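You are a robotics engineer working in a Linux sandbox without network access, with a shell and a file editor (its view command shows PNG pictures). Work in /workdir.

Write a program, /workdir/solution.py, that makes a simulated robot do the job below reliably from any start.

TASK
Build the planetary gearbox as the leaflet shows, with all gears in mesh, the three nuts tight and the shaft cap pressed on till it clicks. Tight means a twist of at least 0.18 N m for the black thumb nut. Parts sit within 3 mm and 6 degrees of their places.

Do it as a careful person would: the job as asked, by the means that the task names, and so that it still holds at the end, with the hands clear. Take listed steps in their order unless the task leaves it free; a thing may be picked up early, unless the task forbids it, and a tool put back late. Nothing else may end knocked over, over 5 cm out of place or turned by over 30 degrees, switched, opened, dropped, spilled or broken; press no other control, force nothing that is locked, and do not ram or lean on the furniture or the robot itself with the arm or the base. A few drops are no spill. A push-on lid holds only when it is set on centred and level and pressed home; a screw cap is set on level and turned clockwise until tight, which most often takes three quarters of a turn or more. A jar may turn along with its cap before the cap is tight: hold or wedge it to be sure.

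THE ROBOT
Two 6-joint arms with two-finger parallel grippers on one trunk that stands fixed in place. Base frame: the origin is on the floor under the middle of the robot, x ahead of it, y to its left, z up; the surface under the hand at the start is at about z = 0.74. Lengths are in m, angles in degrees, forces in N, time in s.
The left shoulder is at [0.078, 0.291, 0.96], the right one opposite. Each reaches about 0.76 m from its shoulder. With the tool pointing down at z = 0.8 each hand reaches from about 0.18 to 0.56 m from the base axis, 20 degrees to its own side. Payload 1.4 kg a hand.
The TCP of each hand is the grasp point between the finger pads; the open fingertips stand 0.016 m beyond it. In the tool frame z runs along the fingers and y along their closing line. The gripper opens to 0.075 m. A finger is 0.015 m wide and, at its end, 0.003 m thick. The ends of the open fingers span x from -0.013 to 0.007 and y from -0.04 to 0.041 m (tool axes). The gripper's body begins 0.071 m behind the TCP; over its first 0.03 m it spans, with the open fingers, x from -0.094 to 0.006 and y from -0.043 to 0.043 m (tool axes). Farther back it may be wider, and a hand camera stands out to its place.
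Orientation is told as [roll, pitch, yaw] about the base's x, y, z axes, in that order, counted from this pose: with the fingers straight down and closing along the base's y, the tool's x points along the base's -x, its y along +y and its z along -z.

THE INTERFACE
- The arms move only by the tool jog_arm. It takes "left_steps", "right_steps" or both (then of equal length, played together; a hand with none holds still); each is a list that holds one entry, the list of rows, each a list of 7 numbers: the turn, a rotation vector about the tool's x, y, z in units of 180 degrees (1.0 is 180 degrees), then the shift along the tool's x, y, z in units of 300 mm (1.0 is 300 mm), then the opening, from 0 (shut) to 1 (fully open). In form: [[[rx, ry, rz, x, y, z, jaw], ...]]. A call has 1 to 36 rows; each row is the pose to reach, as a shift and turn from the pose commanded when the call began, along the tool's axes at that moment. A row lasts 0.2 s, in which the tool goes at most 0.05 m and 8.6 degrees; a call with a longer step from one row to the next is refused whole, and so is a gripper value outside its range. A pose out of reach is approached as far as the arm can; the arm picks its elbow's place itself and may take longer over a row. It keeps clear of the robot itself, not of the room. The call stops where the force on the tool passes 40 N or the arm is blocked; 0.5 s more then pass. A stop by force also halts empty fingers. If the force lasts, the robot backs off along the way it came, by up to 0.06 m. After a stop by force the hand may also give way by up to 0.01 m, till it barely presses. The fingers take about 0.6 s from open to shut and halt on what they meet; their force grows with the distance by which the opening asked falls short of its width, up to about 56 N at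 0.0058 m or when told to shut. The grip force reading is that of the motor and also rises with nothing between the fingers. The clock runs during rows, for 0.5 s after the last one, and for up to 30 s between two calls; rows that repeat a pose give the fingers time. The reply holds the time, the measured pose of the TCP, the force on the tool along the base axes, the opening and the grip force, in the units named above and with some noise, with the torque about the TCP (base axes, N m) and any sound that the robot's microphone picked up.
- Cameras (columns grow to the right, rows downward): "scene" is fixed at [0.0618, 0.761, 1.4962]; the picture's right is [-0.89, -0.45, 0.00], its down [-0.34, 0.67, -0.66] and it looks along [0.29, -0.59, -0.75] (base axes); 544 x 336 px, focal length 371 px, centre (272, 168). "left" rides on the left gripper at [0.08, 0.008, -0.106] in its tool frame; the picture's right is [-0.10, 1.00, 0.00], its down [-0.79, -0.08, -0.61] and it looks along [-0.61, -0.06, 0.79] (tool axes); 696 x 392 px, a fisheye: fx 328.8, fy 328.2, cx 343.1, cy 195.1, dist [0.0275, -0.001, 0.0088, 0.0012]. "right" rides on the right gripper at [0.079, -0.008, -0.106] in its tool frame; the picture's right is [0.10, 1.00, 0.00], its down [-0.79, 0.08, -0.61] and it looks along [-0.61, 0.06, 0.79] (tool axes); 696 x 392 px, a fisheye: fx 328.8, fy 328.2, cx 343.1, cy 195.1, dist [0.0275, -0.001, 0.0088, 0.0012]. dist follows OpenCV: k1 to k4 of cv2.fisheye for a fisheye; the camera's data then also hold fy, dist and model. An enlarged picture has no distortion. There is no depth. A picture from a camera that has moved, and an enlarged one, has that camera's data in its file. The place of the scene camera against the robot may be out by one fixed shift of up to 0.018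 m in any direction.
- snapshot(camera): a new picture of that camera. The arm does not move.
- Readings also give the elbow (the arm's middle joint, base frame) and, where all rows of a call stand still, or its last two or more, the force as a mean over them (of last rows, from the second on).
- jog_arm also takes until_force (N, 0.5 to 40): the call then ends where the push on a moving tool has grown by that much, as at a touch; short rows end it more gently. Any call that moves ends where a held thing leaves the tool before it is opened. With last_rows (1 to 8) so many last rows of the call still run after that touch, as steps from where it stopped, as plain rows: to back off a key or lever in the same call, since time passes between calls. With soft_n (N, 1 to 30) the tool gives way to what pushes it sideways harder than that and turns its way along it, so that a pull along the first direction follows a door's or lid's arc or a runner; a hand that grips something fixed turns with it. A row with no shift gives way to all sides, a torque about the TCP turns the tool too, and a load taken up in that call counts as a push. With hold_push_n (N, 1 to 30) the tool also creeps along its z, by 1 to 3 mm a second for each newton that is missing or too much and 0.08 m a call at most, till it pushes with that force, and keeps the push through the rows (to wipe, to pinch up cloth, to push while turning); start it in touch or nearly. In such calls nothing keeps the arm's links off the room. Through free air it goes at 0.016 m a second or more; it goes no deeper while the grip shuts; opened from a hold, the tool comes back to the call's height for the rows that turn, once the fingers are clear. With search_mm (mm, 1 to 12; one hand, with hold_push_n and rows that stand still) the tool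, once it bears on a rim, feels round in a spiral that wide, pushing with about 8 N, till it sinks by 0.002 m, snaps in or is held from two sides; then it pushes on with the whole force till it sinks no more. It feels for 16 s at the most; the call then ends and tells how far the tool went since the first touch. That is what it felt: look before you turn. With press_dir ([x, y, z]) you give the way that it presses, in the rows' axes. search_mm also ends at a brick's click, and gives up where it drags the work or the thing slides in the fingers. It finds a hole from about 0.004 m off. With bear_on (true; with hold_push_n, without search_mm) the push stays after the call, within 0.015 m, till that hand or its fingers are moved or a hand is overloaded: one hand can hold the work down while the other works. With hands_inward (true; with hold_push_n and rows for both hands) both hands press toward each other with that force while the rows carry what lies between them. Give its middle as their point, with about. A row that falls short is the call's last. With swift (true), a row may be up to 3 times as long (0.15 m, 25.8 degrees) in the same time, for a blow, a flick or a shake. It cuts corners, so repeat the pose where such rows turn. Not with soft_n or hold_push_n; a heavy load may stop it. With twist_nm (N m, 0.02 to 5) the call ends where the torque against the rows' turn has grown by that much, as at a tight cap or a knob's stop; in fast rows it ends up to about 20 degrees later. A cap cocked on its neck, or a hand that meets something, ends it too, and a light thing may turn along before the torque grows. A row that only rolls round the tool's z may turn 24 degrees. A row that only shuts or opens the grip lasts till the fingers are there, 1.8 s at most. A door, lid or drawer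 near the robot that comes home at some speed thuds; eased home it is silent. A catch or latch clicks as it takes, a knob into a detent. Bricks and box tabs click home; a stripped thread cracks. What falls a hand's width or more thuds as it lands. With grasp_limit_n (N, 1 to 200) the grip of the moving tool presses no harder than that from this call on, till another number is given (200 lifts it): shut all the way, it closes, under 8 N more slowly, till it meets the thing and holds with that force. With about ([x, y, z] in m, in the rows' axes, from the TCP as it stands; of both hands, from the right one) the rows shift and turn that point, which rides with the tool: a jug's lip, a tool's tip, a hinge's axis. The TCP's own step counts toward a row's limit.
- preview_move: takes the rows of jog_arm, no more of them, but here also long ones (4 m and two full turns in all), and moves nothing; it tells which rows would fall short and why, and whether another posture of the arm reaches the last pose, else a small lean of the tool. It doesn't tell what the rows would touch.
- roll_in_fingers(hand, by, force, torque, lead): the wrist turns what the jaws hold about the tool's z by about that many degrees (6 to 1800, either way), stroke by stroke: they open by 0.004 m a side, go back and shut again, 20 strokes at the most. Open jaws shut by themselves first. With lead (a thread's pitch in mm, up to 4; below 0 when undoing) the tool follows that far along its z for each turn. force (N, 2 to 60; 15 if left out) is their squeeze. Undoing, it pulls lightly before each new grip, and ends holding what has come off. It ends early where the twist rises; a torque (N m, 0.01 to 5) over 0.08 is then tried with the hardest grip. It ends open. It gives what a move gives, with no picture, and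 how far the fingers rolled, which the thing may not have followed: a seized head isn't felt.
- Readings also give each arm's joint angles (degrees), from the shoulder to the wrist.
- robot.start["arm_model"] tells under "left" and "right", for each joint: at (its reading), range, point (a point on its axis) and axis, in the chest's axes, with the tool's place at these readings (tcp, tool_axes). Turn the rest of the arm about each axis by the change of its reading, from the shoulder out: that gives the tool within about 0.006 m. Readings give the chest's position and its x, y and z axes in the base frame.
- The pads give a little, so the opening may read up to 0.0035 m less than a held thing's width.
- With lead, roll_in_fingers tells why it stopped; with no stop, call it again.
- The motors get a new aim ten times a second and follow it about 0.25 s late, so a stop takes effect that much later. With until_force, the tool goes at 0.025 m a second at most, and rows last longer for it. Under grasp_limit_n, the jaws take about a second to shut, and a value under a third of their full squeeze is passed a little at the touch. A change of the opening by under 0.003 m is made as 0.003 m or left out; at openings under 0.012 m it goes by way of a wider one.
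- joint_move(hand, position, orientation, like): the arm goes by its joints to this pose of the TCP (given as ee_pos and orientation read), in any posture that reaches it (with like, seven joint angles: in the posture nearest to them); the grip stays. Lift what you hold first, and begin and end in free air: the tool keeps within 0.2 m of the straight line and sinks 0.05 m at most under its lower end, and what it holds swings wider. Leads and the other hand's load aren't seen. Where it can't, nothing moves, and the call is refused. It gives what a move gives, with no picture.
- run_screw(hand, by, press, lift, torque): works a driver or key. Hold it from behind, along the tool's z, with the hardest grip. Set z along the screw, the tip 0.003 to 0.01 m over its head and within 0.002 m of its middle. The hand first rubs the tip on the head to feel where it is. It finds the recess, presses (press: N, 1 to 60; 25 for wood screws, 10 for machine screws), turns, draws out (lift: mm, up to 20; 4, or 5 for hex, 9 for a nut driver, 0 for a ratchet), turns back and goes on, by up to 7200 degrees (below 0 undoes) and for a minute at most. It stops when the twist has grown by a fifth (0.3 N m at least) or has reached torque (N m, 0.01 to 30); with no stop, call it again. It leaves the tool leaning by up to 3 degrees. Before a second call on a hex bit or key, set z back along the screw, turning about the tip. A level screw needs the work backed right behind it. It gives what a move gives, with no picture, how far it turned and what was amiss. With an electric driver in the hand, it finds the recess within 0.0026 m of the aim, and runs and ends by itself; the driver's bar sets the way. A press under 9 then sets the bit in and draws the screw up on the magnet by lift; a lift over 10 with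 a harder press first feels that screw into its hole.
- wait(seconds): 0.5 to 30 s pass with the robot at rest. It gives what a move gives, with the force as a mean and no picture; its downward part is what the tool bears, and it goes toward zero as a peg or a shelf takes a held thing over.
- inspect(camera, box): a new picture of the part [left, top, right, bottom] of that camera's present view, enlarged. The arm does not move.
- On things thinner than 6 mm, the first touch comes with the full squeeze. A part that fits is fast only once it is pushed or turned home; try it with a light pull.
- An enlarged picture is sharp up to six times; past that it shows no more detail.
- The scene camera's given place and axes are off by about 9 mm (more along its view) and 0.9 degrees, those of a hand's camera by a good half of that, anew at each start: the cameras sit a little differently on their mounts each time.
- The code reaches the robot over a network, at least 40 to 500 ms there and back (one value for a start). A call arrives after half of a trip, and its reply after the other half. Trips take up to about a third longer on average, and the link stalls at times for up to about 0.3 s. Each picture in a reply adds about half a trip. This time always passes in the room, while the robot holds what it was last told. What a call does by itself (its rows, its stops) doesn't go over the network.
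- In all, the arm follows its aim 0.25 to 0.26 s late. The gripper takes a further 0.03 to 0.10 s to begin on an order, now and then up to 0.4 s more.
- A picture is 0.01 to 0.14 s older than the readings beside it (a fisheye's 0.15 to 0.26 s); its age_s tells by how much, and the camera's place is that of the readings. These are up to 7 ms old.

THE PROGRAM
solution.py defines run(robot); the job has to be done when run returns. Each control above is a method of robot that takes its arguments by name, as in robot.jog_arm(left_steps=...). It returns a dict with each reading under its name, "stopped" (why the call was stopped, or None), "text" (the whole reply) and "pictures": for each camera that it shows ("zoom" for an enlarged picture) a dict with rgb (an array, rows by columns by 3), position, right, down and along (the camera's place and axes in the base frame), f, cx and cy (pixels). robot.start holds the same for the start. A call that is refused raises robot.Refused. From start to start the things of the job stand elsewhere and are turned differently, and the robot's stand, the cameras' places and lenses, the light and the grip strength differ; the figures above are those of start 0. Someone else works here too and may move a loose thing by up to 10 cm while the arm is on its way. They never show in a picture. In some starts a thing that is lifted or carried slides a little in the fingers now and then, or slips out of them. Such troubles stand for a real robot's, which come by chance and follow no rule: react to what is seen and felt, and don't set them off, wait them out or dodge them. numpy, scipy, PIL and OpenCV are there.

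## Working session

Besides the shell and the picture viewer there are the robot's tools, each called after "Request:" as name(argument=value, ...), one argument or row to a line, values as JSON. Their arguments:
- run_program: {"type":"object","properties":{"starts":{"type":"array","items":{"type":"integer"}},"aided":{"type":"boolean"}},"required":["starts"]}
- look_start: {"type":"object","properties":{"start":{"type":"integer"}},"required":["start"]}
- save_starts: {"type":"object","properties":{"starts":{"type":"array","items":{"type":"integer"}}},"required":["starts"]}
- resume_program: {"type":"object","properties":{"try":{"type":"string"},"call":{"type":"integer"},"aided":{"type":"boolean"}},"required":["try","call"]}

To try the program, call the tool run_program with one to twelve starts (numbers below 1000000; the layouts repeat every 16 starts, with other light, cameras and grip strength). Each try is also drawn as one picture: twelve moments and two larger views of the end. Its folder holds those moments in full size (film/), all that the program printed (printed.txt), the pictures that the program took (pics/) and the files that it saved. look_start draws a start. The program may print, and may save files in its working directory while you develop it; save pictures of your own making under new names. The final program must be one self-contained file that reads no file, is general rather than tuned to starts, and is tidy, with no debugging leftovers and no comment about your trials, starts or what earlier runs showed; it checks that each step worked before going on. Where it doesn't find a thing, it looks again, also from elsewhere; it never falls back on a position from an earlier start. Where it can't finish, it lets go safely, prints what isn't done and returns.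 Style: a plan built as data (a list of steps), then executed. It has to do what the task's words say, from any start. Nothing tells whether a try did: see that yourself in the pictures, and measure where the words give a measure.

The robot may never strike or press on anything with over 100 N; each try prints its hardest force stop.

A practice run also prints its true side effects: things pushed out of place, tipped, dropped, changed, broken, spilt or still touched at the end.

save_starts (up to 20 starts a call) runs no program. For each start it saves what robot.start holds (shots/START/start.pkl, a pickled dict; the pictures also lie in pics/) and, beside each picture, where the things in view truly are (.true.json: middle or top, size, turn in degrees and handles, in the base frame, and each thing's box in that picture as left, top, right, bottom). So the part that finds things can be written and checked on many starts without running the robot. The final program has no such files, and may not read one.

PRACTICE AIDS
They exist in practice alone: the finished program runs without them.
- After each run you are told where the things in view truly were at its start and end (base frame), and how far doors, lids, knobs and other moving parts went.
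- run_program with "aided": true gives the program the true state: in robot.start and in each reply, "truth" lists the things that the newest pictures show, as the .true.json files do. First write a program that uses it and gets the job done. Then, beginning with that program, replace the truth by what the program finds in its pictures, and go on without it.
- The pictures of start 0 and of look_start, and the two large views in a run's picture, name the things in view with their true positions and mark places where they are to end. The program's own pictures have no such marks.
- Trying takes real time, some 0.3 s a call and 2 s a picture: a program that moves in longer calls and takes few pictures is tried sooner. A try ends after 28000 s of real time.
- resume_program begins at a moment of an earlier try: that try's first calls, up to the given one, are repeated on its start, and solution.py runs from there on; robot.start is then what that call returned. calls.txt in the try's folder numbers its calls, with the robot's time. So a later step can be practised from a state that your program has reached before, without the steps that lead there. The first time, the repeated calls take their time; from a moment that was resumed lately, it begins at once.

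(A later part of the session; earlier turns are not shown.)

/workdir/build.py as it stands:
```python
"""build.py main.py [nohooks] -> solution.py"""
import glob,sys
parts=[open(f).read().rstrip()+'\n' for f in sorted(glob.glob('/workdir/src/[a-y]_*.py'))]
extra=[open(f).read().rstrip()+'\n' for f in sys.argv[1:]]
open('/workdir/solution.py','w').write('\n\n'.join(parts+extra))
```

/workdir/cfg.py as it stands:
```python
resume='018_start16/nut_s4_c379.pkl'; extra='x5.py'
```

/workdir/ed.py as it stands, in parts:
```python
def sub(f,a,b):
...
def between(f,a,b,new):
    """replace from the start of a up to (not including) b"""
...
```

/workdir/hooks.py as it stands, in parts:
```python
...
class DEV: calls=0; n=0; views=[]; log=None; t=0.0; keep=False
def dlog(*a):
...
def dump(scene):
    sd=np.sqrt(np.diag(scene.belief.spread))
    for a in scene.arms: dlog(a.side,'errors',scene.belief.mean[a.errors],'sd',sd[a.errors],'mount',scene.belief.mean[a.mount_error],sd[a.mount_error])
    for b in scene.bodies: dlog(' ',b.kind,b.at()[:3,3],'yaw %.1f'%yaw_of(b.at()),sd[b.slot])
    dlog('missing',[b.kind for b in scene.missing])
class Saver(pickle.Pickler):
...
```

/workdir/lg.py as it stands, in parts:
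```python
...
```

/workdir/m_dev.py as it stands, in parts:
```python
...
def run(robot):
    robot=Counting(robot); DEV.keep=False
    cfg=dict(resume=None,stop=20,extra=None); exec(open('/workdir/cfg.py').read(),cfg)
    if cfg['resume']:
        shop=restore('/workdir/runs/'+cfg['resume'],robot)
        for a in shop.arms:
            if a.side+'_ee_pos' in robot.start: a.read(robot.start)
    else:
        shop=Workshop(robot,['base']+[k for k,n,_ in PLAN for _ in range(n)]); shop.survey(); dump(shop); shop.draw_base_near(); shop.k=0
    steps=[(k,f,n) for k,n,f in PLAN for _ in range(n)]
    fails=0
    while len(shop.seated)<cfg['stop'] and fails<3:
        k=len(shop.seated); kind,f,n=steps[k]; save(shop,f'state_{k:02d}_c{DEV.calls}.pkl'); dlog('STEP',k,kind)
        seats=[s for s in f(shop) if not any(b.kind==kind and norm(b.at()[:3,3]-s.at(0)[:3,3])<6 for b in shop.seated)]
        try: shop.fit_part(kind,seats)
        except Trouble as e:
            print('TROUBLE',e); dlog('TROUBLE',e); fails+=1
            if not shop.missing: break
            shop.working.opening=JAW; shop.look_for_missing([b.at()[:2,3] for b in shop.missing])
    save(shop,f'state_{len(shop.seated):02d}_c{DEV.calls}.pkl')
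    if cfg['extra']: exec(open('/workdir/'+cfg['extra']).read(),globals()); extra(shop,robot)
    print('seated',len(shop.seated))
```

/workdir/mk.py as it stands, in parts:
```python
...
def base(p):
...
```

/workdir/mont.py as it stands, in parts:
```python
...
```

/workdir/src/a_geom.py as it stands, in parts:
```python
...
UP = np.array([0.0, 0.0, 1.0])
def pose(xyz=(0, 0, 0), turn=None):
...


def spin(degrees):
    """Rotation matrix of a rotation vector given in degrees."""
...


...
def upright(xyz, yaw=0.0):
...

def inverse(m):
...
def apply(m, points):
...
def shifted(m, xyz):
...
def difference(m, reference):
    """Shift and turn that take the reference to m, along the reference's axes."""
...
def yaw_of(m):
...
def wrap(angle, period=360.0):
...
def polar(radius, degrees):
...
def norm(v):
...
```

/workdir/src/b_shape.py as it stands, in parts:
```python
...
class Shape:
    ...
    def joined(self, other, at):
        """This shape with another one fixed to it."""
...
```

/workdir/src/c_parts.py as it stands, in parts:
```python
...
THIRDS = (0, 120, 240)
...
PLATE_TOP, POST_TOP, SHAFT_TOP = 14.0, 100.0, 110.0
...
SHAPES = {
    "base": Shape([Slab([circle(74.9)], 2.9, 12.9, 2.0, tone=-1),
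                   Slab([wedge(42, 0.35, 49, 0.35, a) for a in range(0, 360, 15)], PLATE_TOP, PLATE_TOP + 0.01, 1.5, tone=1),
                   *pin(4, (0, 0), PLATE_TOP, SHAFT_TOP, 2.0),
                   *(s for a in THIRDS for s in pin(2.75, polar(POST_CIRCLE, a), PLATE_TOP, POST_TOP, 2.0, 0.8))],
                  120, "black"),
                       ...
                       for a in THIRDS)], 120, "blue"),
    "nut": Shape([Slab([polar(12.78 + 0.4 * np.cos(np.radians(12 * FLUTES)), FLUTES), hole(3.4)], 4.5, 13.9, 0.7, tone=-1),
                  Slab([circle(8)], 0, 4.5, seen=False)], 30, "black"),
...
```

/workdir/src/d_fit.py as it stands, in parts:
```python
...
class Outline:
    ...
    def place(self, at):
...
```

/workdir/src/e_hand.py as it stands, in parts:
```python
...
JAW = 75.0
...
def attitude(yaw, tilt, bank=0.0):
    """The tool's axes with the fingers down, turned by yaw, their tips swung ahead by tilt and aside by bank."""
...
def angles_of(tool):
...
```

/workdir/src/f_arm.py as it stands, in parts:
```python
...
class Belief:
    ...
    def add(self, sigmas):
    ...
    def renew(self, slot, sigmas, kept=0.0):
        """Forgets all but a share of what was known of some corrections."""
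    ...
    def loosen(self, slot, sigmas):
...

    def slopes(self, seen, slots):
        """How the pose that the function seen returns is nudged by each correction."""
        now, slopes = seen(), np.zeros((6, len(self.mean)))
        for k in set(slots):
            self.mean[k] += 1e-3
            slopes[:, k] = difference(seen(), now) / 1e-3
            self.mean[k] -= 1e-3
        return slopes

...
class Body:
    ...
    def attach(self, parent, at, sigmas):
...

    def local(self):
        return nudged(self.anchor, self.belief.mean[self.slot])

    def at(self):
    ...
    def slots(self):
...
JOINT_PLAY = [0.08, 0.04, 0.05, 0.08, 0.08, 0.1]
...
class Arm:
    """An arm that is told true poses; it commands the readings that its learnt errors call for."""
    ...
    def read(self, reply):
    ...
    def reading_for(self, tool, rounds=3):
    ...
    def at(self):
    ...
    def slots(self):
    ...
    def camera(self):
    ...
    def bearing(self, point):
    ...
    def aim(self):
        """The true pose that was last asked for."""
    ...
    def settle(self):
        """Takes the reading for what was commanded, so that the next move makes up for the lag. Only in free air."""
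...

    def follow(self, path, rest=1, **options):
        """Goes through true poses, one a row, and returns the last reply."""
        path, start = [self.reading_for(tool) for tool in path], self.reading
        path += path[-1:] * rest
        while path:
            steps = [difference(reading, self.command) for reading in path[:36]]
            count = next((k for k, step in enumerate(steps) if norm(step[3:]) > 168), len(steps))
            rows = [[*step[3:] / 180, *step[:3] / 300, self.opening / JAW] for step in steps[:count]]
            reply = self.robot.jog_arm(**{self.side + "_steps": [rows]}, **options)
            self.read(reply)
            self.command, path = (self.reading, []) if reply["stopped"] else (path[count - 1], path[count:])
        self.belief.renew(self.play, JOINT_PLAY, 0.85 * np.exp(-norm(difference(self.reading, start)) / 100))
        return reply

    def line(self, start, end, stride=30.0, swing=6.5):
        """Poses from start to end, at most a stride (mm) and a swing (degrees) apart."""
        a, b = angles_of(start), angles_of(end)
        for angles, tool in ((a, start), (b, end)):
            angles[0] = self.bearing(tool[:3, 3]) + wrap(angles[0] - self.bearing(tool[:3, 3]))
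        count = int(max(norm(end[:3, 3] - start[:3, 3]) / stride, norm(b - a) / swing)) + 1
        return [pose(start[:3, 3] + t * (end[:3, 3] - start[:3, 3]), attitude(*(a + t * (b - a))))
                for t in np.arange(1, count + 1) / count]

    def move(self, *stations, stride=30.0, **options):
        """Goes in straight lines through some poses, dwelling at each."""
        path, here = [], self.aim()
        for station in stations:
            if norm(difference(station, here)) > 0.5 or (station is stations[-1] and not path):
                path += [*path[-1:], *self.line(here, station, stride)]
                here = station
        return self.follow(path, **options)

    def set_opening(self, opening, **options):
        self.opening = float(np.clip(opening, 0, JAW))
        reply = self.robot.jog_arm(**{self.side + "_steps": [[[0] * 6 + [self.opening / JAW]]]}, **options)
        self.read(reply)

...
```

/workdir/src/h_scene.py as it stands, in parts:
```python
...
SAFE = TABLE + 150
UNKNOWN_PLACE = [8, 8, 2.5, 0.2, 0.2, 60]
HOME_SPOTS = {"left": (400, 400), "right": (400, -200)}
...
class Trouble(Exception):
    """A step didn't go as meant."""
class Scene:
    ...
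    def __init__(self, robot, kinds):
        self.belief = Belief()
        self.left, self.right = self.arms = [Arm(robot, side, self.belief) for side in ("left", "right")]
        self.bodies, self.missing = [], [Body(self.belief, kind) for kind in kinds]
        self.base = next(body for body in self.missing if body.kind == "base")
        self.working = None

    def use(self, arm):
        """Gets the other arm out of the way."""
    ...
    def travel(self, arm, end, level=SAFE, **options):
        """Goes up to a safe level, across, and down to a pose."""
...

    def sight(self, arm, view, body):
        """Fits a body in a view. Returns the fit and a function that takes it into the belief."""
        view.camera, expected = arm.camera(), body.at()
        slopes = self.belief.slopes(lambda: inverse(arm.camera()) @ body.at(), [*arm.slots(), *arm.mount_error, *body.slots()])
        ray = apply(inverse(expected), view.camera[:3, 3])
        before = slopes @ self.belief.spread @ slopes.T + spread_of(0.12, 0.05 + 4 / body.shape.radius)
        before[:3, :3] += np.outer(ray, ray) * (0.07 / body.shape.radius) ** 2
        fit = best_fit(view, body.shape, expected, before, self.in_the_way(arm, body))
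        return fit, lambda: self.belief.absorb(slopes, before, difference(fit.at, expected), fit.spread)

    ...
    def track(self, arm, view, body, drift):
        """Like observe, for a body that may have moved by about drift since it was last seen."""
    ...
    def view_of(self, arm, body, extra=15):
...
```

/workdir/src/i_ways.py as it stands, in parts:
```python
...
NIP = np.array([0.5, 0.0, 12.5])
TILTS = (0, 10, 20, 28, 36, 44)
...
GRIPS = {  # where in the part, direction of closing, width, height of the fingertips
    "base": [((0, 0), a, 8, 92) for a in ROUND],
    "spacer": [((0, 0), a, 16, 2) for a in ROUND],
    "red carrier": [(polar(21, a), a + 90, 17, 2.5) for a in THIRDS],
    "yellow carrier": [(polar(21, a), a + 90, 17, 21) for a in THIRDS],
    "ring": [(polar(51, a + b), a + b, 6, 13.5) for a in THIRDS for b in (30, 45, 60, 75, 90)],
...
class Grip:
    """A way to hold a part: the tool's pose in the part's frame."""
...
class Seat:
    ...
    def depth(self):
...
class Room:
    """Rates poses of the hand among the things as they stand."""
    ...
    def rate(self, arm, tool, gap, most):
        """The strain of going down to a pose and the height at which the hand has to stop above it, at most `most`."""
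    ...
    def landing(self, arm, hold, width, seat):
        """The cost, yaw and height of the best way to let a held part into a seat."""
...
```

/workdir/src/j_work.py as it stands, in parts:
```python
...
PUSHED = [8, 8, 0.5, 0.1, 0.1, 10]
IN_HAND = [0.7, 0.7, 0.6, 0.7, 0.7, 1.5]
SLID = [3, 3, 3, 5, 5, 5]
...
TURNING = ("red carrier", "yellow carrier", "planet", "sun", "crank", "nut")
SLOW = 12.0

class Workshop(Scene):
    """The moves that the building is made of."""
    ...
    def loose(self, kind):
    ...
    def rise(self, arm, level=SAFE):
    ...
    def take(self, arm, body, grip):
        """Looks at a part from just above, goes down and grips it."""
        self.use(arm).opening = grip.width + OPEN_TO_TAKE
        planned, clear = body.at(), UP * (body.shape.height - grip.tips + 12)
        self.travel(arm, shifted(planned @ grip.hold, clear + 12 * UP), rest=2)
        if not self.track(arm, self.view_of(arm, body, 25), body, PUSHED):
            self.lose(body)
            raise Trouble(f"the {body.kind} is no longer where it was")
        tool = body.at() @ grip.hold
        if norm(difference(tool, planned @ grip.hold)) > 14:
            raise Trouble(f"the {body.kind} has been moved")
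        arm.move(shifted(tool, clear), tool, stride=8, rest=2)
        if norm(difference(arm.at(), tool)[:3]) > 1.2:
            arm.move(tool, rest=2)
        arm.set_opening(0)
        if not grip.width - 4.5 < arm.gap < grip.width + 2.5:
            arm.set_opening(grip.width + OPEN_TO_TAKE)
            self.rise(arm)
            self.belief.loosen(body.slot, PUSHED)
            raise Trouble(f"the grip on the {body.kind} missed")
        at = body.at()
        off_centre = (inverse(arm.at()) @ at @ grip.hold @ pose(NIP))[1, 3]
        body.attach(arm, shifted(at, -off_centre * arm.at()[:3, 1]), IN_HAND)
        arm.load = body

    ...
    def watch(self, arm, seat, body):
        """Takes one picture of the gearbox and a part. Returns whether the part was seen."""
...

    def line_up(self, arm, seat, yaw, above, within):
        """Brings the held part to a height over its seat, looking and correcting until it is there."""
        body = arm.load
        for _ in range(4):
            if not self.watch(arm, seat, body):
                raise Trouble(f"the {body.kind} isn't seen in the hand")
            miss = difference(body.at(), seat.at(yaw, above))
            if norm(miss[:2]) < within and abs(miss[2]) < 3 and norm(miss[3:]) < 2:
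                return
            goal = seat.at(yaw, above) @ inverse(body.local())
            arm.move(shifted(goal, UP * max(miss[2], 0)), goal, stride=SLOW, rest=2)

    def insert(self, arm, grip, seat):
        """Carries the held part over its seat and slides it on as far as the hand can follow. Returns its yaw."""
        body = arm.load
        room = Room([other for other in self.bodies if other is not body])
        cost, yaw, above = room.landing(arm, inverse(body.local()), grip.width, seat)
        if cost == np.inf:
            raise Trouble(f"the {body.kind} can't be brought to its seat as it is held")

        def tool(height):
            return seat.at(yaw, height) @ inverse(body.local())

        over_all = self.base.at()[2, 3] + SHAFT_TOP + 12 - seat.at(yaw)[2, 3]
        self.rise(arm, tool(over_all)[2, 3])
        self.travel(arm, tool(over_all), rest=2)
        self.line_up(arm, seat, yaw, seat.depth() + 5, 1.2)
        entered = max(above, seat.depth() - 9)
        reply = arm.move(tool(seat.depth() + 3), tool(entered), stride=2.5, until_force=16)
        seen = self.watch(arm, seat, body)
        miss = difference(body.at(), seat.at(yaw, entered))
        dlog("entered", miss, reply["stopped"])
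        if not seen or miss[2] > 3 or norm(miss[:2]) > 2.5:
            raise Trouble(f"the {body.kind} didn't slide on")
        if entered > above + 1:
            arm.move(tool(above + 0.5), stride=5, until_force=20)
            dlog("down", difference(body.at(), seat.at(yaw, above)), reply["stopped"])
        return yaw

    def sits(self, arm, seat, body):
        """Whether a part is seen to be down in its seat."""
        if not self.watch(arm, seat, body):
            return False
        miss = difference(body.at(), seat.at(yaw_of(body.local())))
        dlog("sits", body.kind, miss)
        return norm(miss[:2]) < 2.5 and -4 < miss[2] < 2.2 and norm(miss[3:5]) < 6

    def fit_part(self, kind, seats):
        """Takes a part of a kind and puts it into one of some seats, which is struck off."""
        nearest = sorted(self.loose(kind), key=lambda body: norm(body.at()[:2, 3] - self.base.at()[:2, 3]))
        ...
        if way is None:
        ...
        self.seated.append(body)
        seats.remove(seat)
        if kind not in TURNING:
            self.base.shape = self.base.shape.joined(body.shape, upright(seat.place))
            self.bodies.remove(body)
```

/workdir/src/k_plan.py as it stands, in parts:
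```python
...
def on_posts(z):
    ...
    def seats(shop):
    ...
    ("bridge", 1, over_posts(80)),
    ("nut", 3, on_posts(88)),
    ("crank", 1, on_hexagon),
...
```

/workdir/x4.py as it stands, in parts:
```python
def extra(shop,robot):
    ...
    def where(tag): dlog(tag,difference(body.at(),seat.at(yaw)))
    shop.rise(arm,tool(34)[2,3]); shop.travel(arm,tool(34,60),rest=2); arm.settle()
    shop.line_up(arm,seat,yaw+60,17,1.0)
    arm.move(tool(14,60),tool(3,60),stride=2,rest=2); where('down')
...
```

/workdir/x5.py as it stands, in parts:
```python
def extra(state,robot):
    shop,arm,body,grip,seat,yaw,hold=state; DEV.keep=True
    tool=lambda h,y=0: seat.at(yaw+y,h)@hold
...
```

```bash
cd /workdir
python - <<'EOF'
from ed import *
between('src/f_arm.py','    def follow(','    def set_opening(','''    def follow(self, path, rest=1, **options):
        """Goes through true poses, one a row, and returns the last reply."""
        path, start = [self.reading_for(tool) for tool in path], self.reading
        path += path[-1:] * rest
        while path:
            steps = [difference(reading, self.command) for reading in path[:36]]
            count = next((k for k, step in enumerate(steps) if norm(step[3:]) > 168), len(steps))
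            rows = [[*step[3:] / 180, *step[:3] / 300, self.opening / JAW] for step in steps[:count]]
            reply = self.robot.jog_arm(**{self.side + "_steps": [rows]}, **options)
            self.read(reply)
            self.command, path = (self.reading, []) if reply["stopped"] else (path[count - 1], path[count:])
        self.belief.renew(self.play, JOINT_PLAY, 0.85 * np.exp(-norm(difference(self.reading, start)) / 100))
        return reply

    def line(self, start, end, stride, swing):
        """Poses from start to end, at most a stride (mm) and a swing (degrees) apart."""
        a, b = angles_of(start), angles_of(end)
        for angles, tool in ((a, start), (b, end)):
            angles[0] = self.bearing(tool[:3, 3]) + wrap(angles[0] - self.bearing(tool[:3, 3]))
        count = int(max(norm(end[:3, 3] - start[:3, 3]) / stride, norm(b - a) / swing)) + 1
        return [pose(start[:3, 3] + t * (end[:3, 3] - start[:3, 3]), attitude(*(a + t * (b - a))))
                for t in np.arange(1, count + 1) / count]

    def move(self, *stations, stride=30.0, swing=7.0, dwell=1, **options):
        """Goes in straight lines through some poses, dwelling at each for some rows."""
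        path, here = [], self.aim()
        for station in stations:
            if norm(difference(station, here)) > 0.5 or (station is stations[-1] and not path):
                path += [*path[-1:] * dwell, *self.line(here, station, stride, swing)]
                here = station
        return self.follow(path, **options)

''')
open('src/jj_fasten.py','w').write('''# ------------------------------------------------------------------ nuts and cap

THREAD, PITCH = 6.0, 1.0  # how far a nut runs down its post, and how far in a turn
SNUG, TIGHT = 0.3, 0.42  # N m
STROKE_STEP, LONGEST_STROKE = 7.5, 165.0
OPEN_TO_SWING = 20.0


class Fitter(Workshop):
    """Adds the moves that make things fast."""

    def best_stroke(self, seat):
        """The arm, the grip and the falling yaws of the longest stroke round a nut."""
        room = Room([body for body in self.bodies if body.kind != "nut" or norm(body.at()[:2, 3] - seat.at(0)[:2, 3]) > 20])
        xy, _, width, tips = GRIPS["nut"][0]
        strokes = []
        for arm, tilt in itertools.product(self.arms, TILTS[:5]):
            grip = Grip(xy, 90, width, tips, tilt)
            yaws = arm.bearing(seat.at(0)[:3, 3]) - yaw_of(seat.at(0)) + np.arange(LONGEST_STROKE / 2, -90, -STROKE_STEP)
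            free = [room.rate(arm, seat.at(yaw, -THREAD) @ grip.hold, width + OPEN_TO_SWING, 0.5)[0] < 2 for yaw in yaws]
            for is_free, run in itertools.groupby(zip(free, yaws), key=lambda pair: pair[0]):
                run = [yaw for _, yaw in run]
                if is_free and len(run) > 4:
                    strokes.append((len(run) - abs(tilt - 10) / 6 + (arm is self.working), arm, grip, run))
        if not strokes:
            raise Trouble("no hand has room to turn the nut")
        return max(strokes, key=lambda stroke: stroke[0])[1:]

    def tighten(self, body, seat):
        """Turns a nut that rests on its thread down, stroke by stroke, until it twice withstands the twist."""
        arm, grip, yaws = self.best_stroke(seat)
        dlog("STROKE", arm.side, grip.tilt, yaws[0], yaws[-1])

        def tool(yaw, above=0.0):
            return seat.at(yaw, body.local()[2, 3] - seat.place[2] + above) @ grip.hold

        self.use(arm).opening = grip.width + OPEN_TO_SWING
        self.travel(arm, tool(yaws[0], 25), rest=2)
        arm.settle()
        self.watch(arm, seat, body)
        arm.move(tool(yaws[0]), stride=8, rest=2)
        stops, turns = 0, 0.0
        for stroke in itertools.count():
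            arm.set_opening(0)
            if not grip.width - 4.5 < arm.gap < grip.width + 2.5:
                raise Trouble("the grip on the nut missed")
            ahead = yaws[:4] if stops else yaws
            reply = arm.move(*(tool(yaw, -1.5) for yaw in ahead), swing=3 if stops else 8, dwell=0, twist_nm=TIGHT if stops else SNUG)
            reached = yaws[0] + wrap(yaw_of(inverse(seat.at(yaws[0])) @ arm.at() @ inverse(grip.hold)) + 90) - 90
            turns += (yaws[0] - reached) / 360
            dlog("stroke", stroke, "turns %.2f" % turns, "by %.1f" % (yaws[0] - reached), stops, reply["stopped"], body.local()[2, 3])
            body.anchor = shifted(body.anchor, -UP * PITCH * (yaws[0] - reached) / 360)
            stops = stops + 1 if reply["stopped"] else 0
            arm.set_opening(grip.width + OPEN_TO_SWING)
            arm.move(*(tool(yaw) for yaw in np.linspace(reached, yaws[0], int((yaws[0] - reached) / 17) + 2)),
                     swing=18, dwell=0, swift=True, rest=2)
            if stops or stroke % 3 == 2:
                self.belief.loosen(body.slot, [0, 0, 0.3, 0, 0, 9])
                self.watch(arm, seat, body)
            if stops >= 2 or turns > THREAD / PITCH + 3:
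                break
        self.rise(arm)
        dlog("tight at", body.local()[:3, 3])
        if stops < 2 or body.local()[2, 3] > seat.place[2] - THREAD + 1.5:
            raise Trouble("the nut doesn't come tight")
''')
sub('src/k_plan.py','on_posts(88)','on_posts(94)')
sub('src/c_parts.py','polar(12.78 + 0.4','polar(12.55 + 0.4')
sub('src/j_work.py','''        self.travel(arm, tool(over_all), rest=2)
''','''        self.travel(arm, tool(over_all), rest=2)
        arm.settle()
''')
sub('src/j_work.py','''        if norm(difference(arm.at(), tool)[:3]) > 1.2:
            arm.move(tool, rest=2)
''','')
sub('src/j_work.py','''        if not self.track(arm, self.view_of(arm, body, 25), body, PUSHED):''','''        arm.settle()
        if not self.track(arm, self.view_of(arm, body, 25), body, PUSHED):''')
sub('src/j_work.py','''        seats.remove(seat)
''','''        seats.remove(seat)
        if kind == "nut":
            self.tighten(body, seat)
''')
sub('m_dev.py','shop=Workshop(robot','shop=Fitter(robot')
sub('m_dev.py','''a.read(robot.start)
''','''a.read(robot.start)
        if cfg.get('fix'): exec(open('/workdir/'+cfg['fix']).read(),globals()); fix(shop)
''')
sub('m_dev.py','DEV.keep=False','DEV.keep=True')
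sub('m_dev.py',"    print('seated'","    pickle.dump([v for v in DEV.views if v['kind'] in cfg.get('keep',())],open('views.pkl','wb'))\n    print('seated'")
EOF
cat > f1.py <<'EOF'
def fix(shop):
    shop.__class__=Fitter
    for a in shop.arms: a.command=a.reading
    for b in list(shop.seated):
        if b.kind not in TURNING:
            p=b.local()[:3,3]; z={'spacer':14,'ring':24 if p[2]<40 else 52,'bridge':80}[b.kind]
            xy=min((polar(62,a) for a in THIRDS),key=lambda q:norm(q-p[:2])) if b.kind=='spacer' else (0,0)
            shop.base.shape=shop.base.shape.joined(b.shape,upright((*xy,z))); shop.bodies.remove(b)
    for b in shop.loose('nut'): b.attach(None,shifted(b.at(),UP*(744-b.at()[2,3])),[3,3,1,.2,.2,5])
EOF
sed -i 's/and norm(b.at()\[:3,3\]-s.at(0)\[:3,3\])<6/and norm(b.at()[:3,3]-s.at(0)[:3,3])<9/' m_dev.py
python build.py hooks.py m_dev.py; echo "resume='014_start16/state_15_c337.pkl'; stop=19; fix='f1.py'; keep=['nut']" > cfg.py
```

```text
(no output)
```

Request:
resume_program(
  try="014_start16",
  call=337,
)

```text
start 16: the program crashed; ended at 585 s after 0 calls; force stops 0; side effects: none; picture: runs/020_start16/film.png
truly, at the start (base frame, m): gearbox base middle [0.459, 0.153, 0.795], turned -80.0 degrees; red planet carrier middle [0.341, 0.321, 0.758], turned -81.0 degrees; yellow planet carrier middle [0.511, 0.327, 0.767], turned -106.0 degrees; ring gear middle [0.36, 0.48, 0.758], turned -119.0 degrees; planet gear middle [0.337, -0.01, 0.753], turned -90.0 degrees; planet gear middle [0.337, -0.078, 0.753], turned -73.0 degrees; planet gear middle [0.337, -0.146, 0.753], turned -56.0 degrees; ring gear middle [0.509, 0.492, 0.758], turned -91.0 degrees; planet gear middle [0.405, -0.014, 0.753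], turned -81.0 degrees; planet gear middle [0.405, -0.082, 0.753], turned -64.0 degrees; planet gear middle [0.405, -0.15, 0.753], turned -47.0 degrees; sun gear middle [0.34, -0.22, 0.767], turned -90.0 degrees; gearbox bridge middle [0.512, -0.185, 0.748], turned -82.0 degrees; crank handle middle [0.551, -0.074, 0.76], turned -148.0 degrees; white spacer middle [0.404, 0.389, 0.749], turned -91.0 degrees; white spacer middle [0.425, 0.341, 0.749], turned -91.0 degrees
truly, at the end (base frame, m): gearbox base middle [0.381, 0.15, 0.795], turned -80.0 degrees; red planet carrier middle [0.379, 0.143, 0.768], turned -19.0 degrees; yellow planet carrier middle [0.376, 0.155, 0.787], turned -135.0 degrees; ring gear middle [0.376, 0.156, 0.778], turned 40.0 degrees; planet gear middle [0.362, 0.172, 0.773], turned -53.0 degrees; planet gear middle [0.411, 0.156, 0.773], turned 7.0 degrees; planet gear middle [0.41, 0.158, 0.801], turned 27.0 degrees; ring gear middle [0.379, 0.142, 0.806], turned 160.0 degrees; planet gear middle [0.372, 0.121, 0.773], turned 68.0 degrees; planet gear middle [0.36, 0.171, 0.801], turned -31.0 degrees; planet gear middle [0.373, 0.121, 0.801], turned 89.0 degrees; sun gear middle [0.381, 0.15, 0.815], turned -119.0 degrees; gearbox bridge middle [0.396, 0.153, 0.824], turned -81.0 degrees; crank handle middle [0.551, -0.074, 0.76], turned -148.0 degrees; white spacer middle [0.36, 0.091, 0.759], turned 119.0 degrees; white spacer middle [0.342, 0.197, 0.759], turned -64.0 degrees
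Traceback (most recent call last):
  File "solution.py", line 1470, in run
    if cfg.get('fix'): exec(open('/workdir/'+cfg['fix']).read(),globals()); fix(shop)
                                                                            ~~~^^^^^^
  File "<string>", line 2, in fix
NameError: name 'Fitter' is not defined. Did you mean: 'filter'?
```

```bash
cd /workdir && python lg.py 020 -s | grep -v " lag " | grep -v "stroke [0-9] \|stroke 10 " | cut -c1-200
```

```text
Traceback (most recent call last):
  File "/workdir/lg.py", line 5, in <module>
    for l in open(run+'/dev.txt'):
             ~~~~^^^^^^^^^^^^^^^^
FileNotFoundError: [Errno 2] No such file or directory: '/workdir/runs/020_start16/dev.txt'
```

```bash
cd /workdir && mv src/k_plan.py src/m_plan.py && mv src/jj_fasten.py src/k_fasten.py && cat >> build.py <<'EOF'
import builtins,symtable
def check(text):
    top=symtable.symtable(text,'solution.py','exec'); known={s.get_name() for s in top.get_symbols() if s.is_assigned() or s.is_imported() or s.is_namespace()}|set(dir(builtins))
    def walk(t):
        for s in t.get_symbols():
            if s.is_referenced() and (s.is_global() or t is top) and s.get_name() not in known|{'fix','extra'}: print('UNDEFINED',s.get_name(),'in',t.get_name())
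        for c in t.get_children(): walk(c)
    walk(top)
check(open('/workdir/solution.py').read())
EOF
python build.py hooks.py m_dev.py
```

```text
(no output)
```

Request:
resume_program(
  try="014_start16",
  call=337,
)

```text
start 16: the program ran to its end; ended at 615 s after 17 calls; force stops 0; side effects: gb nut0 is still touched; picture: runs/021_start16/film.png
truly, at the start (base frame, m): gearbox base middle [0.459, 0.153, 0.795], turned -80.0 degrees; red planet carrier middle [0.341, 0.321, 0.758], turned -81.0 degrees; yellow planet carrier middle [0.511, 0.327, 0.767], turned -106.0 degrees; ring gear middle [0.36, 0.48, 0.758], turned -119.0 degrees; planet gear middle [0.337, -0.01, 0.753], turned -90.0 degrees; planet gear middle [0.337, -0.078, 0.753], turned -73.0 degrees; planet gear middle [0.337, -0.146, 0.753], turned -56.0 degrees; ring gear middle [0.509, 0.492, 0.758], turned -91.0 degrees; planet gear middle [0.405, -0.014, 0.753], turned -81.0 degrees; planet gear middle [0.405, -0.082, 0.753], turned -64.0 degrees; planet gear middle [0.405, -0.15, 0.753], turned -47.0 degrees; sun gear middle [0.34, -0.22, 0.767], turned -90.0 degrees; gearbox bridge middle [0.512, -0.185, 0.748], turned -82.0 degrees; crank handle middle [0.551, -0.074, 0.76], turned -148.0 degrees; white spacer middle [0.404, 0.389, 0.749], turned -91.0 degrees; white spacer middle [0.425, 0.341, 0.749], turned -91.0 degrees
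truly, at the end (base frame, m): gearbox base middle [0.381, 0.15, 0.795], turned -80.0 degrees; yellow planet carrier middle [0.376, 0.155, 0.787], turned -135.0 degrees; ring gear middle [0.376, 0.156, 0.778], turned 40.0 degrees; planet gear middle [0.411, 0.156, 0.773], turned 7.0 degrees; planet gear middle [0.41, 0.158, 0.801], turned 27.0 degrees; ring gear middle [0.379, 0.142, 0.806], turned 160.0 degrees; planet gear middle [0.372, 0.121, 0.773], turned 68.0 degrees; planet gear middle [0.36, 0.171, 0.801], turned -31.0 degrees; planet gear middle [0.373, 0.121, 0.801], turned 89.0 degrees; sun gear middle [0.381, 0.15, 0.815], turned -119.0 degrees; gearbox bridge middle [0.396, 0.153, 0.824], turned -81.0 degrees; crank handle middle [0.551, -0.074, 0.76], turned -148.0 degrees; white spacer middle [0.342, 0.197, 0.759], turned -64.0 degrees; white spacer middle [0.443, 0.161, 0.759], turned -29.0 degrees; black thumb nut middle [0.443, 0.159, 0.846], turned -65.0 degrees; black thumb nut middle [0.475, -0.063, 0.751], turned -90.0 degrees
TROUBLE the nut didn't slide on
seated 15
```

```bash
cd /workdir && python lg.py 021 -s | grep -v " lag " | grep -v "stroke [0-9] \|stroke 10 " | cut -c1-170
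```

```text
[337 0s] STEP 15 nut
[337 0s] WAY nut left tilt 20 cost 0.7
[354 615s] entered [2.0 -1.8 4.1 -0.5 -0.5 0.6] None
[354 615s] TROUBLE the nut didnt slide on
```

```bash
cd /workdir && python lg.py 021 340 | cut -c1-130; cd runs/021_start16;  python ../../mont.py /workdir/v/a.jpg 2 0.9 $(ls fits/*base* | tail -1) $(ls fits/*nut* | tail -1) 
```

```text
[340 594s] fit 376 l nut score 0.86 n 239 d [-0.42 1. -1.48 0.1 0.01 -0.21] at [482.21 -1.87 742.52] yaw -14.8
[341 597s] left 9 [474.7 -12.4 771.3] [0.1 -23.2 -31.0] F [-2.4 1.6 1.1] T [-0.01 -0.03 0.02] gap 41.3 0.0
[341 597s] lag [0.6 0.6 0.4] [0.0 -0.0 -0.3]
[342 598s] left 1 [475. -12.1 771.2] [0.1 -23.3 -30.9] F [-0.6 0.3 1.7] T [0.0 -0.01 -0.01] gap 24.5 55.9
[343 601s] left 12 [474.8 -7.9 887.8] [0.1 -23.1 -30.8] F [0.8 -0.1 -1.0] T [0.01 -0.01 0.06] gap 24.2 55.7
[343 601s] lag [-0.2 2.4 -1.4] [0.0 0.1 0.1 ]
[344 604s] left 12 [438. 158.2 887.8] [0.3 -22.7 -6.8] F [-0.2 0.3 0.8] T [0.01 -0.02 -0.03] gap 24.2 55.8
[344 604s] lag [-0.7 3.1 0.3] [0.2 0.2 -0.6]
[345 604s] fit 377 l base score 0.73 n 803 d [-0.93 -0.32 -0.04 -0.08 0.03 -0.28] at [381.62 150.92 739.18] yaw 9.7
[345 604s] fit 378 l nut score 0.78 n 159 d [1.19 -0.31 -0.57 0.17 -0.44 0.44] at [443.87 164.96 861.4 ] yaw 9.8
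[346 607s] left 6 [439. 152.3 871.6] [-0.3 -23.0 -6.3] F [-0.9 1.6 0.7] T [-0.02 0.02 -0.03] gap 24.2 56.2
[346 607s] lag [1.4 -2.0 1.1] [-0.1 -0.3 0.3]
[347 607s] fit 379 l base score 0.69 n 820 d [-0.32 -0.25 -0.09 -0.04 0.03 -0.16] at [381.78 151.03 739.12] yaw 9.6
[347 607s] fit 380 l nut score 0.82 n 161 d [0.91 -0.49 -0.76 -0.24 -0.08 0.01] at [445.6 159.26 844.81] yaw 10.1
[348 609s] left 5 [439.3 152.8 871.5] [-0.3 -22.9 -6.3] F [-0.8 -0.3 0.7] T [-0.01 0.02 -0.02] gap 24.2 56.0
[348 609s] lag [2.2 -1.3 0.8] [-0.2 -0.3 0.4]
[349 609s] fit 381 l base score 0.68 n 832 d [0.25 0.38 0.02 -0.07 0.02 0.02] at [382.13 151.66 739.22] yaw 9.7
[349 609s] fit 382 l nut score 0.81 n 160 d [0.73 -0.33 -0.59 -0.18 -0.06 0.06] at [445.74 159.66 844.57] yaw 10.2
[350 611s] left 5 [439.1 153.9 871.3] [-0.3 -22.9 -6.1] F [-0.3 -1.0 0.6] T [-0.01 0.03 0.03] gap 24.2 56.3
[350 611s] lag [2.0 -0.8 0.4] [-0.3 -0.3 0.6]
[351 611s] fit 383 l base score 0.68 n 835 d [0.26 0.62 0.08 -0.07 0.03 0.11] at [382.2 152.2 739.29] yaw 9.8
[351 611s] fit 384 l nut score 0.83 n 160 d [0.55 -0.24 -0.46 -0.14 -0.06 0.06] at [445.65 160.31 844.31] yaw 10.3
[352 613s] left 5 [439.2 154.8 870.5] [-0.3 -22.9 -6.1] F [0.3 -0.7 1.0] T [0.01 0.02 0.01] gap 24.2 56.0
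[352 613s] lag [2.1 -0.7 -0.5] [-0.4 -0.4 0.5]
[353 615s] left 7 {until_force: 16} [439.3 154.5 863.7] [-0.2 -22.9 -6.1] F [1.1 -0.4 7.6] T [-0.02 0.09 0.01] gap 24.2 56.4
[353 615s] lag [2.1 -0.9 3.6] [-0.3 -0.4 0.6]
[354 615s] fit 385 l base score 0.71 n 805 d [-0.71 0.5 -0.58 -0.01 0.15 0.01] at [381.33 152.36 738.63] yaw 9.7
[354 615s] fit 386 l nut score 0.83 n 160 d [0.36 -0.12 -0.28 -0.05 -0.14 0.09] at [445.89 160.96 837. ] yaw 10.4
[354 615s] entered [2.0 -1.8 4.1 -0.5 -0.5 0.6] None
[354 615s] TROUBLE the nut didnt slide on
```

View /workdir/v/a.jpg

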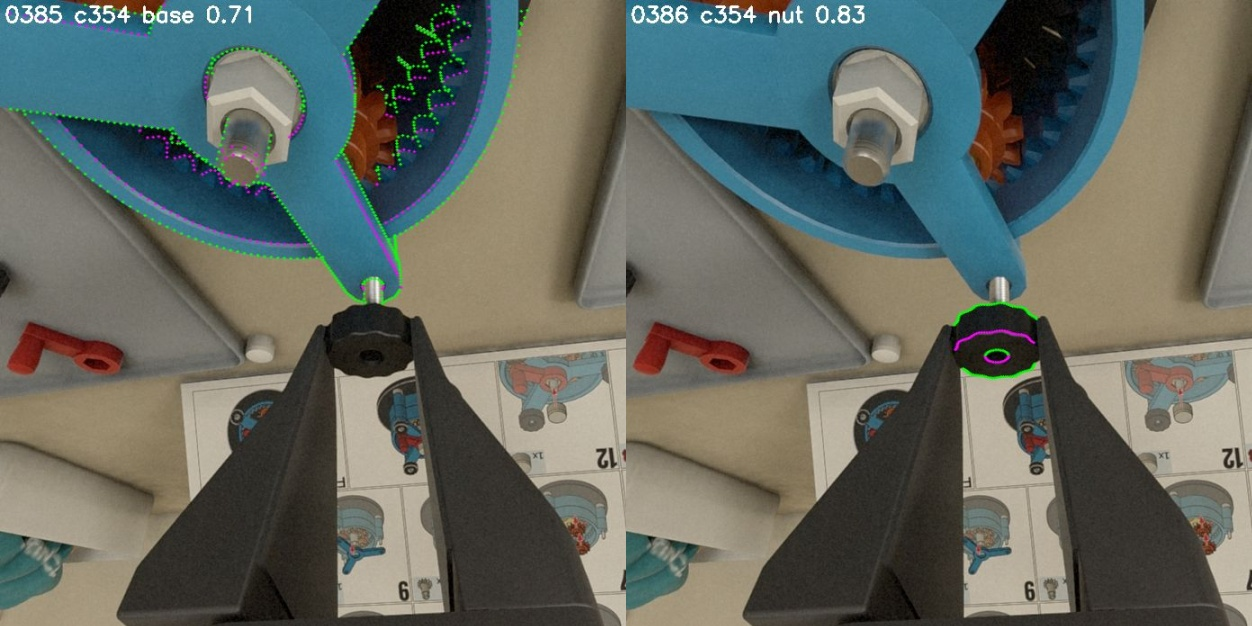

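```bash
cd /workdir && python - <<'EOF'
from ed import *
sub('src/f_arm.py','''    def slopes(self, seen, slots):''','''    def derive(self, slot, slopes, sigmas):
        """Makes some corrections stand for a linear function of all of them, and then some."""
        change = np.eye(len(self.mean))
        change[slot] = slopes
        self.mean[slot], self.spread = 0, change @ self.spread @ change.T
        self.loosen(slot, sigmas)

    def slopes(self, seen, slots):''')
sub('src/f_arm.py','''    def local(self):''','''    def gripped(self, arm, centre, sigmas):
        """Passes into a hand, whose fingers push a point of the part into the middle between them."""
        slopes = self.belief.slopes(lambda: inverse(arm.at()) @ self.at(), [*arm.slots(), *self.slots()])
        held = inverse(arm.at()) @ self.at()
        closing = held[1, :3]
        slopes[:3] -= np.outer(closing, closing @ slopes[:3])
        self.parent, self.anchor = arm, shifted(held, (0, -apply(held, centre)[1], 0))
        self.belief.derive(self.slot, slopes, sigmas)

    def local(self):''')
sub('src/h_scene.py','''        self.working = None
''','''        self.sizes = {kind: self.belief.add([SIZE_ERROR])[0] for kind in SHAPES}
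        self.working = None
''')
sub('src/h_scene.py','UNKNOWN_PLACE =','SIZE_ERROR = 0.12\nUNKNOWN_PLACE =')
between('src/h_scene.py','    def sight(','        ray = apply(inverse(expected)','''    def apparent(self, arm, body):
        """A body's pose as a camera sees it: one that looks a little too small seems farther off."""
        at = body.at()
        ray = apply(at, UP * body.shape.height / 2) - arm.camera()[:3, 3]
        return shifted(at, ray * self.belief.mean[self.sizes[body.kind]] / body.shape.radius)

    def sight(self, arm, view, body):
        """Fits a body in a view. Returns the fit and a function that takes it into the belief."""
        view.camera, expected = arm.camera(), self.apparent(arm, body)
        slopes = self.belief.slopes(lambda: inverse(arm.camera()) @ self.apparent(arm, body),
                                    [*arm.slots(), *arm.mount_error, *body.slots(), self.sizes[body.kind]])
''')
sub('src/j_work.py','IN_HAND = [0.7, 0.7, 0.6, 0.7, 0.7, 1.5]','IN_HAND = [0.5, 0.5, 0.4, 0.7, 0.7, 1.5]')
between('src/j_work.py','''        at = body.at()
        off_centre''','''        arm.load = body''','''        body.gripped(arm, apply(grip.hold, NIP), IN_HAND)
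''')
sub('src/j_work.py','''        arm.settle()
        if not self.track(arm, self.view_of''','''        if not self.track(arm, self.view_of''')
sub('src/k_fasten.py','''        arm.settle()
''','')
between('src/j_work.py','    def line_up(','    def sits(','''    def line_up(self, arm, seat, yaw, above):
        """Brings the held part to a height over its seat, looking and correcting until it is there."""
        body = arm.load
        for attempt in range(5):
            if not self.watch(arm, seat, body):
                raise Trouble(f"the {body.kind} isn't seen in the hand")
            miss = difference(body.at(), seat.at(yaw, above))
            dlog("miss", miss)
            if norm(miss[:2]) < 0.9 and abs(miss[2]) < 2.5 and norm(miss[3:]) < 2:
                return
            if attempt > 1:
                arm.settle()
            goal = seat.at(yaw, above) @ inverse(body.local())
            arm.move(shifted(goal, UP * max(miss[2], 0)), goal, stride=SLOW, rest=3)

    def insert(self, arm, grip, seat):
        """Carries the held part over its seat and slides it on as far as the hand can follow. Returns its yaw."""
        body = arm.load
        room = Room([other for other in self.bodies if other is not body])
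        cost, yaw, above = room.landing(arm, inverse(body.local()), grip.width, seat)
        if cost == np.inf:
            raise Trouble(f"the {body.kind} can't be brought to its seat as it is held")

        def tool(height, turn=0.0):
            return seat.at(yaw + turn, height) @ inverse(body.local())

        def lower(height, *stations, **options):
            """Whether the part gets down to a height."""
            arm.move(*stations, rest=2, until_force=28, **options)
            dlog("lower", height, difference(body.at(), seat.at(yaw, height)))
            return difference(body.at(), seat.at(yaw, height))[2] < 3

        over_all = self.base.at()[2, 3] + SHAFT_TOP + 12 - seat.at(yaw)[2, 3]
        self.rise(arm, tool(over_all)[2, 3])
        self.travel(arm, tool(over_all), rest=2)
        entered = max(above, seat.depth() - 8)
        for ahead, aside in HOPS:
            self.line_up(arm, seat, yaw, seat.depth() + 5)
            hop = spin(UP * angles_of(arm.at())[0]) @ (ahead, aside, 0)
            if lower(entered, shifted(tool(seat.depth() + 3), hop), shifted(tool(entered - 1), hop), stride=2.5):
                break
            arm.move(shifted(arm.aim(), UP * (seat.depth() + 7 - entered)), stride=5, rest=2)
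        else:
            raise Trouble(f"the {body.kind} doesn't slide on")
        self.belief.loosen(body.slot, [1, 1, 0.5, 0.5, 0.5, 0.5])
        self.watch(arm, seat, body)
        dlog("entered", difference(body.at(), seat.at(yaw, entered)))
        if entered > above + 1 and not lower(above, tool(above), stride=5) and body.kind in TURNING:
            lower(above, *(tool(above + 2, turn) for turn in (-6, 6, -12, 12, 0)), tool(above), swing=3)
        return yaw

''')
sub('src/j_work.py','SLOW = 12.0','HOPS = [(0, 0), (-2, 0), (2, 0), (0, 0), (0, 2), (0, -2), (-4, 0), (4, 0)]  # ahead and aside, where a hole is missed\nSLOW = 12.0')
sub('src/c_parts.py','polar(12.55 + 0.4','polar(12.35 + 0.4')
sub('f1.py','    for a in shop.arms','    shop.sizes={k:shop.belief.add([SIZE_ERROR])[0] for k in SHAPES}\n    for a in shop.arms')
sub('hooks.py',"    dlog('missing'","    dlog('sizes',{k:round(float(scene.belief.mean[i]),2) for k,i in scene.sizes.items()})\n    dlog('missing'")
sub('m_dev.py',"    pickle.dump([v","    dump(shop); pickle.dump([v")
EOF
python build.py hooks.py m_dev.py
```

```text
(no output)
```

Request:
resume_program(
  try="014_start16",
  call=337,
)

```text
start 16: the program ran to its end; ended at 818 s after 107 calls; force stops 0; side effects: gb nut0 is still touched; picture: runs/022_start16/film.png
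truly, at the start (base frame, m): gearbox base middle [0.459, 0.153, 0.795], turned -80.0 degrees; red planet carrier middle [0.341, 0.321, 0.758], turned -81.0 degrees; yellow planet carrier middle [0.511, 0.327, 0.767], turned -106.0 degrees; ring gear middle [0.36, 0.48, 0.758], turned -119.0 degrees; planet gear middle [0.337, -0.01, 0.753], turned -90.0 degrees; planet gear middle [0.337, -0.078, 0.753], turned -73.0 degrees; planet gear middle [0.337, -0.146, 0.753], turned -56.0 degrees; ring gear middle [0.509, 0.492, 0.758], turned -91.0 degrees; planet gear middle [0.405, -0.014, 0.753], turned -81.0 degrees; planet gear middle [0.405, -0.082, 0.753], turned -64.0 degrees; planet gear middle [0.405, -0.15, 0.753], turned -47.0 degrees; sun gear middle [0.34, -0.22, 0.767], turned -90.0 degrees; gearbox bridge middle [0.512, -0.185, 0.748], turned -82.0 degrees; crank handle middle [0.551, -0.074, 0.76], turned -148.0 degrees; white spacer middle [0.404, 0.389, 0.749], turned -91.0 degrees; white spacer middle [0.425, 0.341, 0.749], turned -91.0 degrees
truly, at the end (base frame, m): gearbox base middle [0.379, 0.183, 0.795], turned -122.0 degrees; red planet carrier middle [0.372, 0.179, 0.768], turned -61.0 degrees; yellow planet carrier middle [0.378, 0.19, 0.787], turned -177.0 degrees; ring gear middle [0.379, 0.191, 0.778], turned -2.0 degrees; planet gear middle [0.379, 0.212, 0.773], turned -96.0 degrees; planet gear middle [0.404, 0.167, 0.773], turned -35.0 degrees; planet gear middle [0.405, 0.169, 0.801], turned -15.0 degrees; ring gear middle [0.372, 0.179, 0.806], turned 117.0 degrees; planet gear middle [0.353, 0.168, 0.773], turned 26.0 degrees; planet gear middle [0.377, 0.213, 0.801], turned -74.0 degrees; planet gear middle [0.354, 0.167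, 0.801], turned 46.0 degrees; sun gear middle [0.378, 0.183, 0.815], turned -160.0 degrees; gearbox bridge middle [0.392, 0.174, 0.824], turned -123.0 degrees; crank handle middle [0.551, -0.074, 0.76], turned -148.0 degrees; white spacer middle [0.382, 0.244, 0.759], turned -107.0 degrees; white spacer middle [0.431, 0.149, 0.759], turned -71.0 degrees
TROUBLE the grip on the nut missed
seated 16
```

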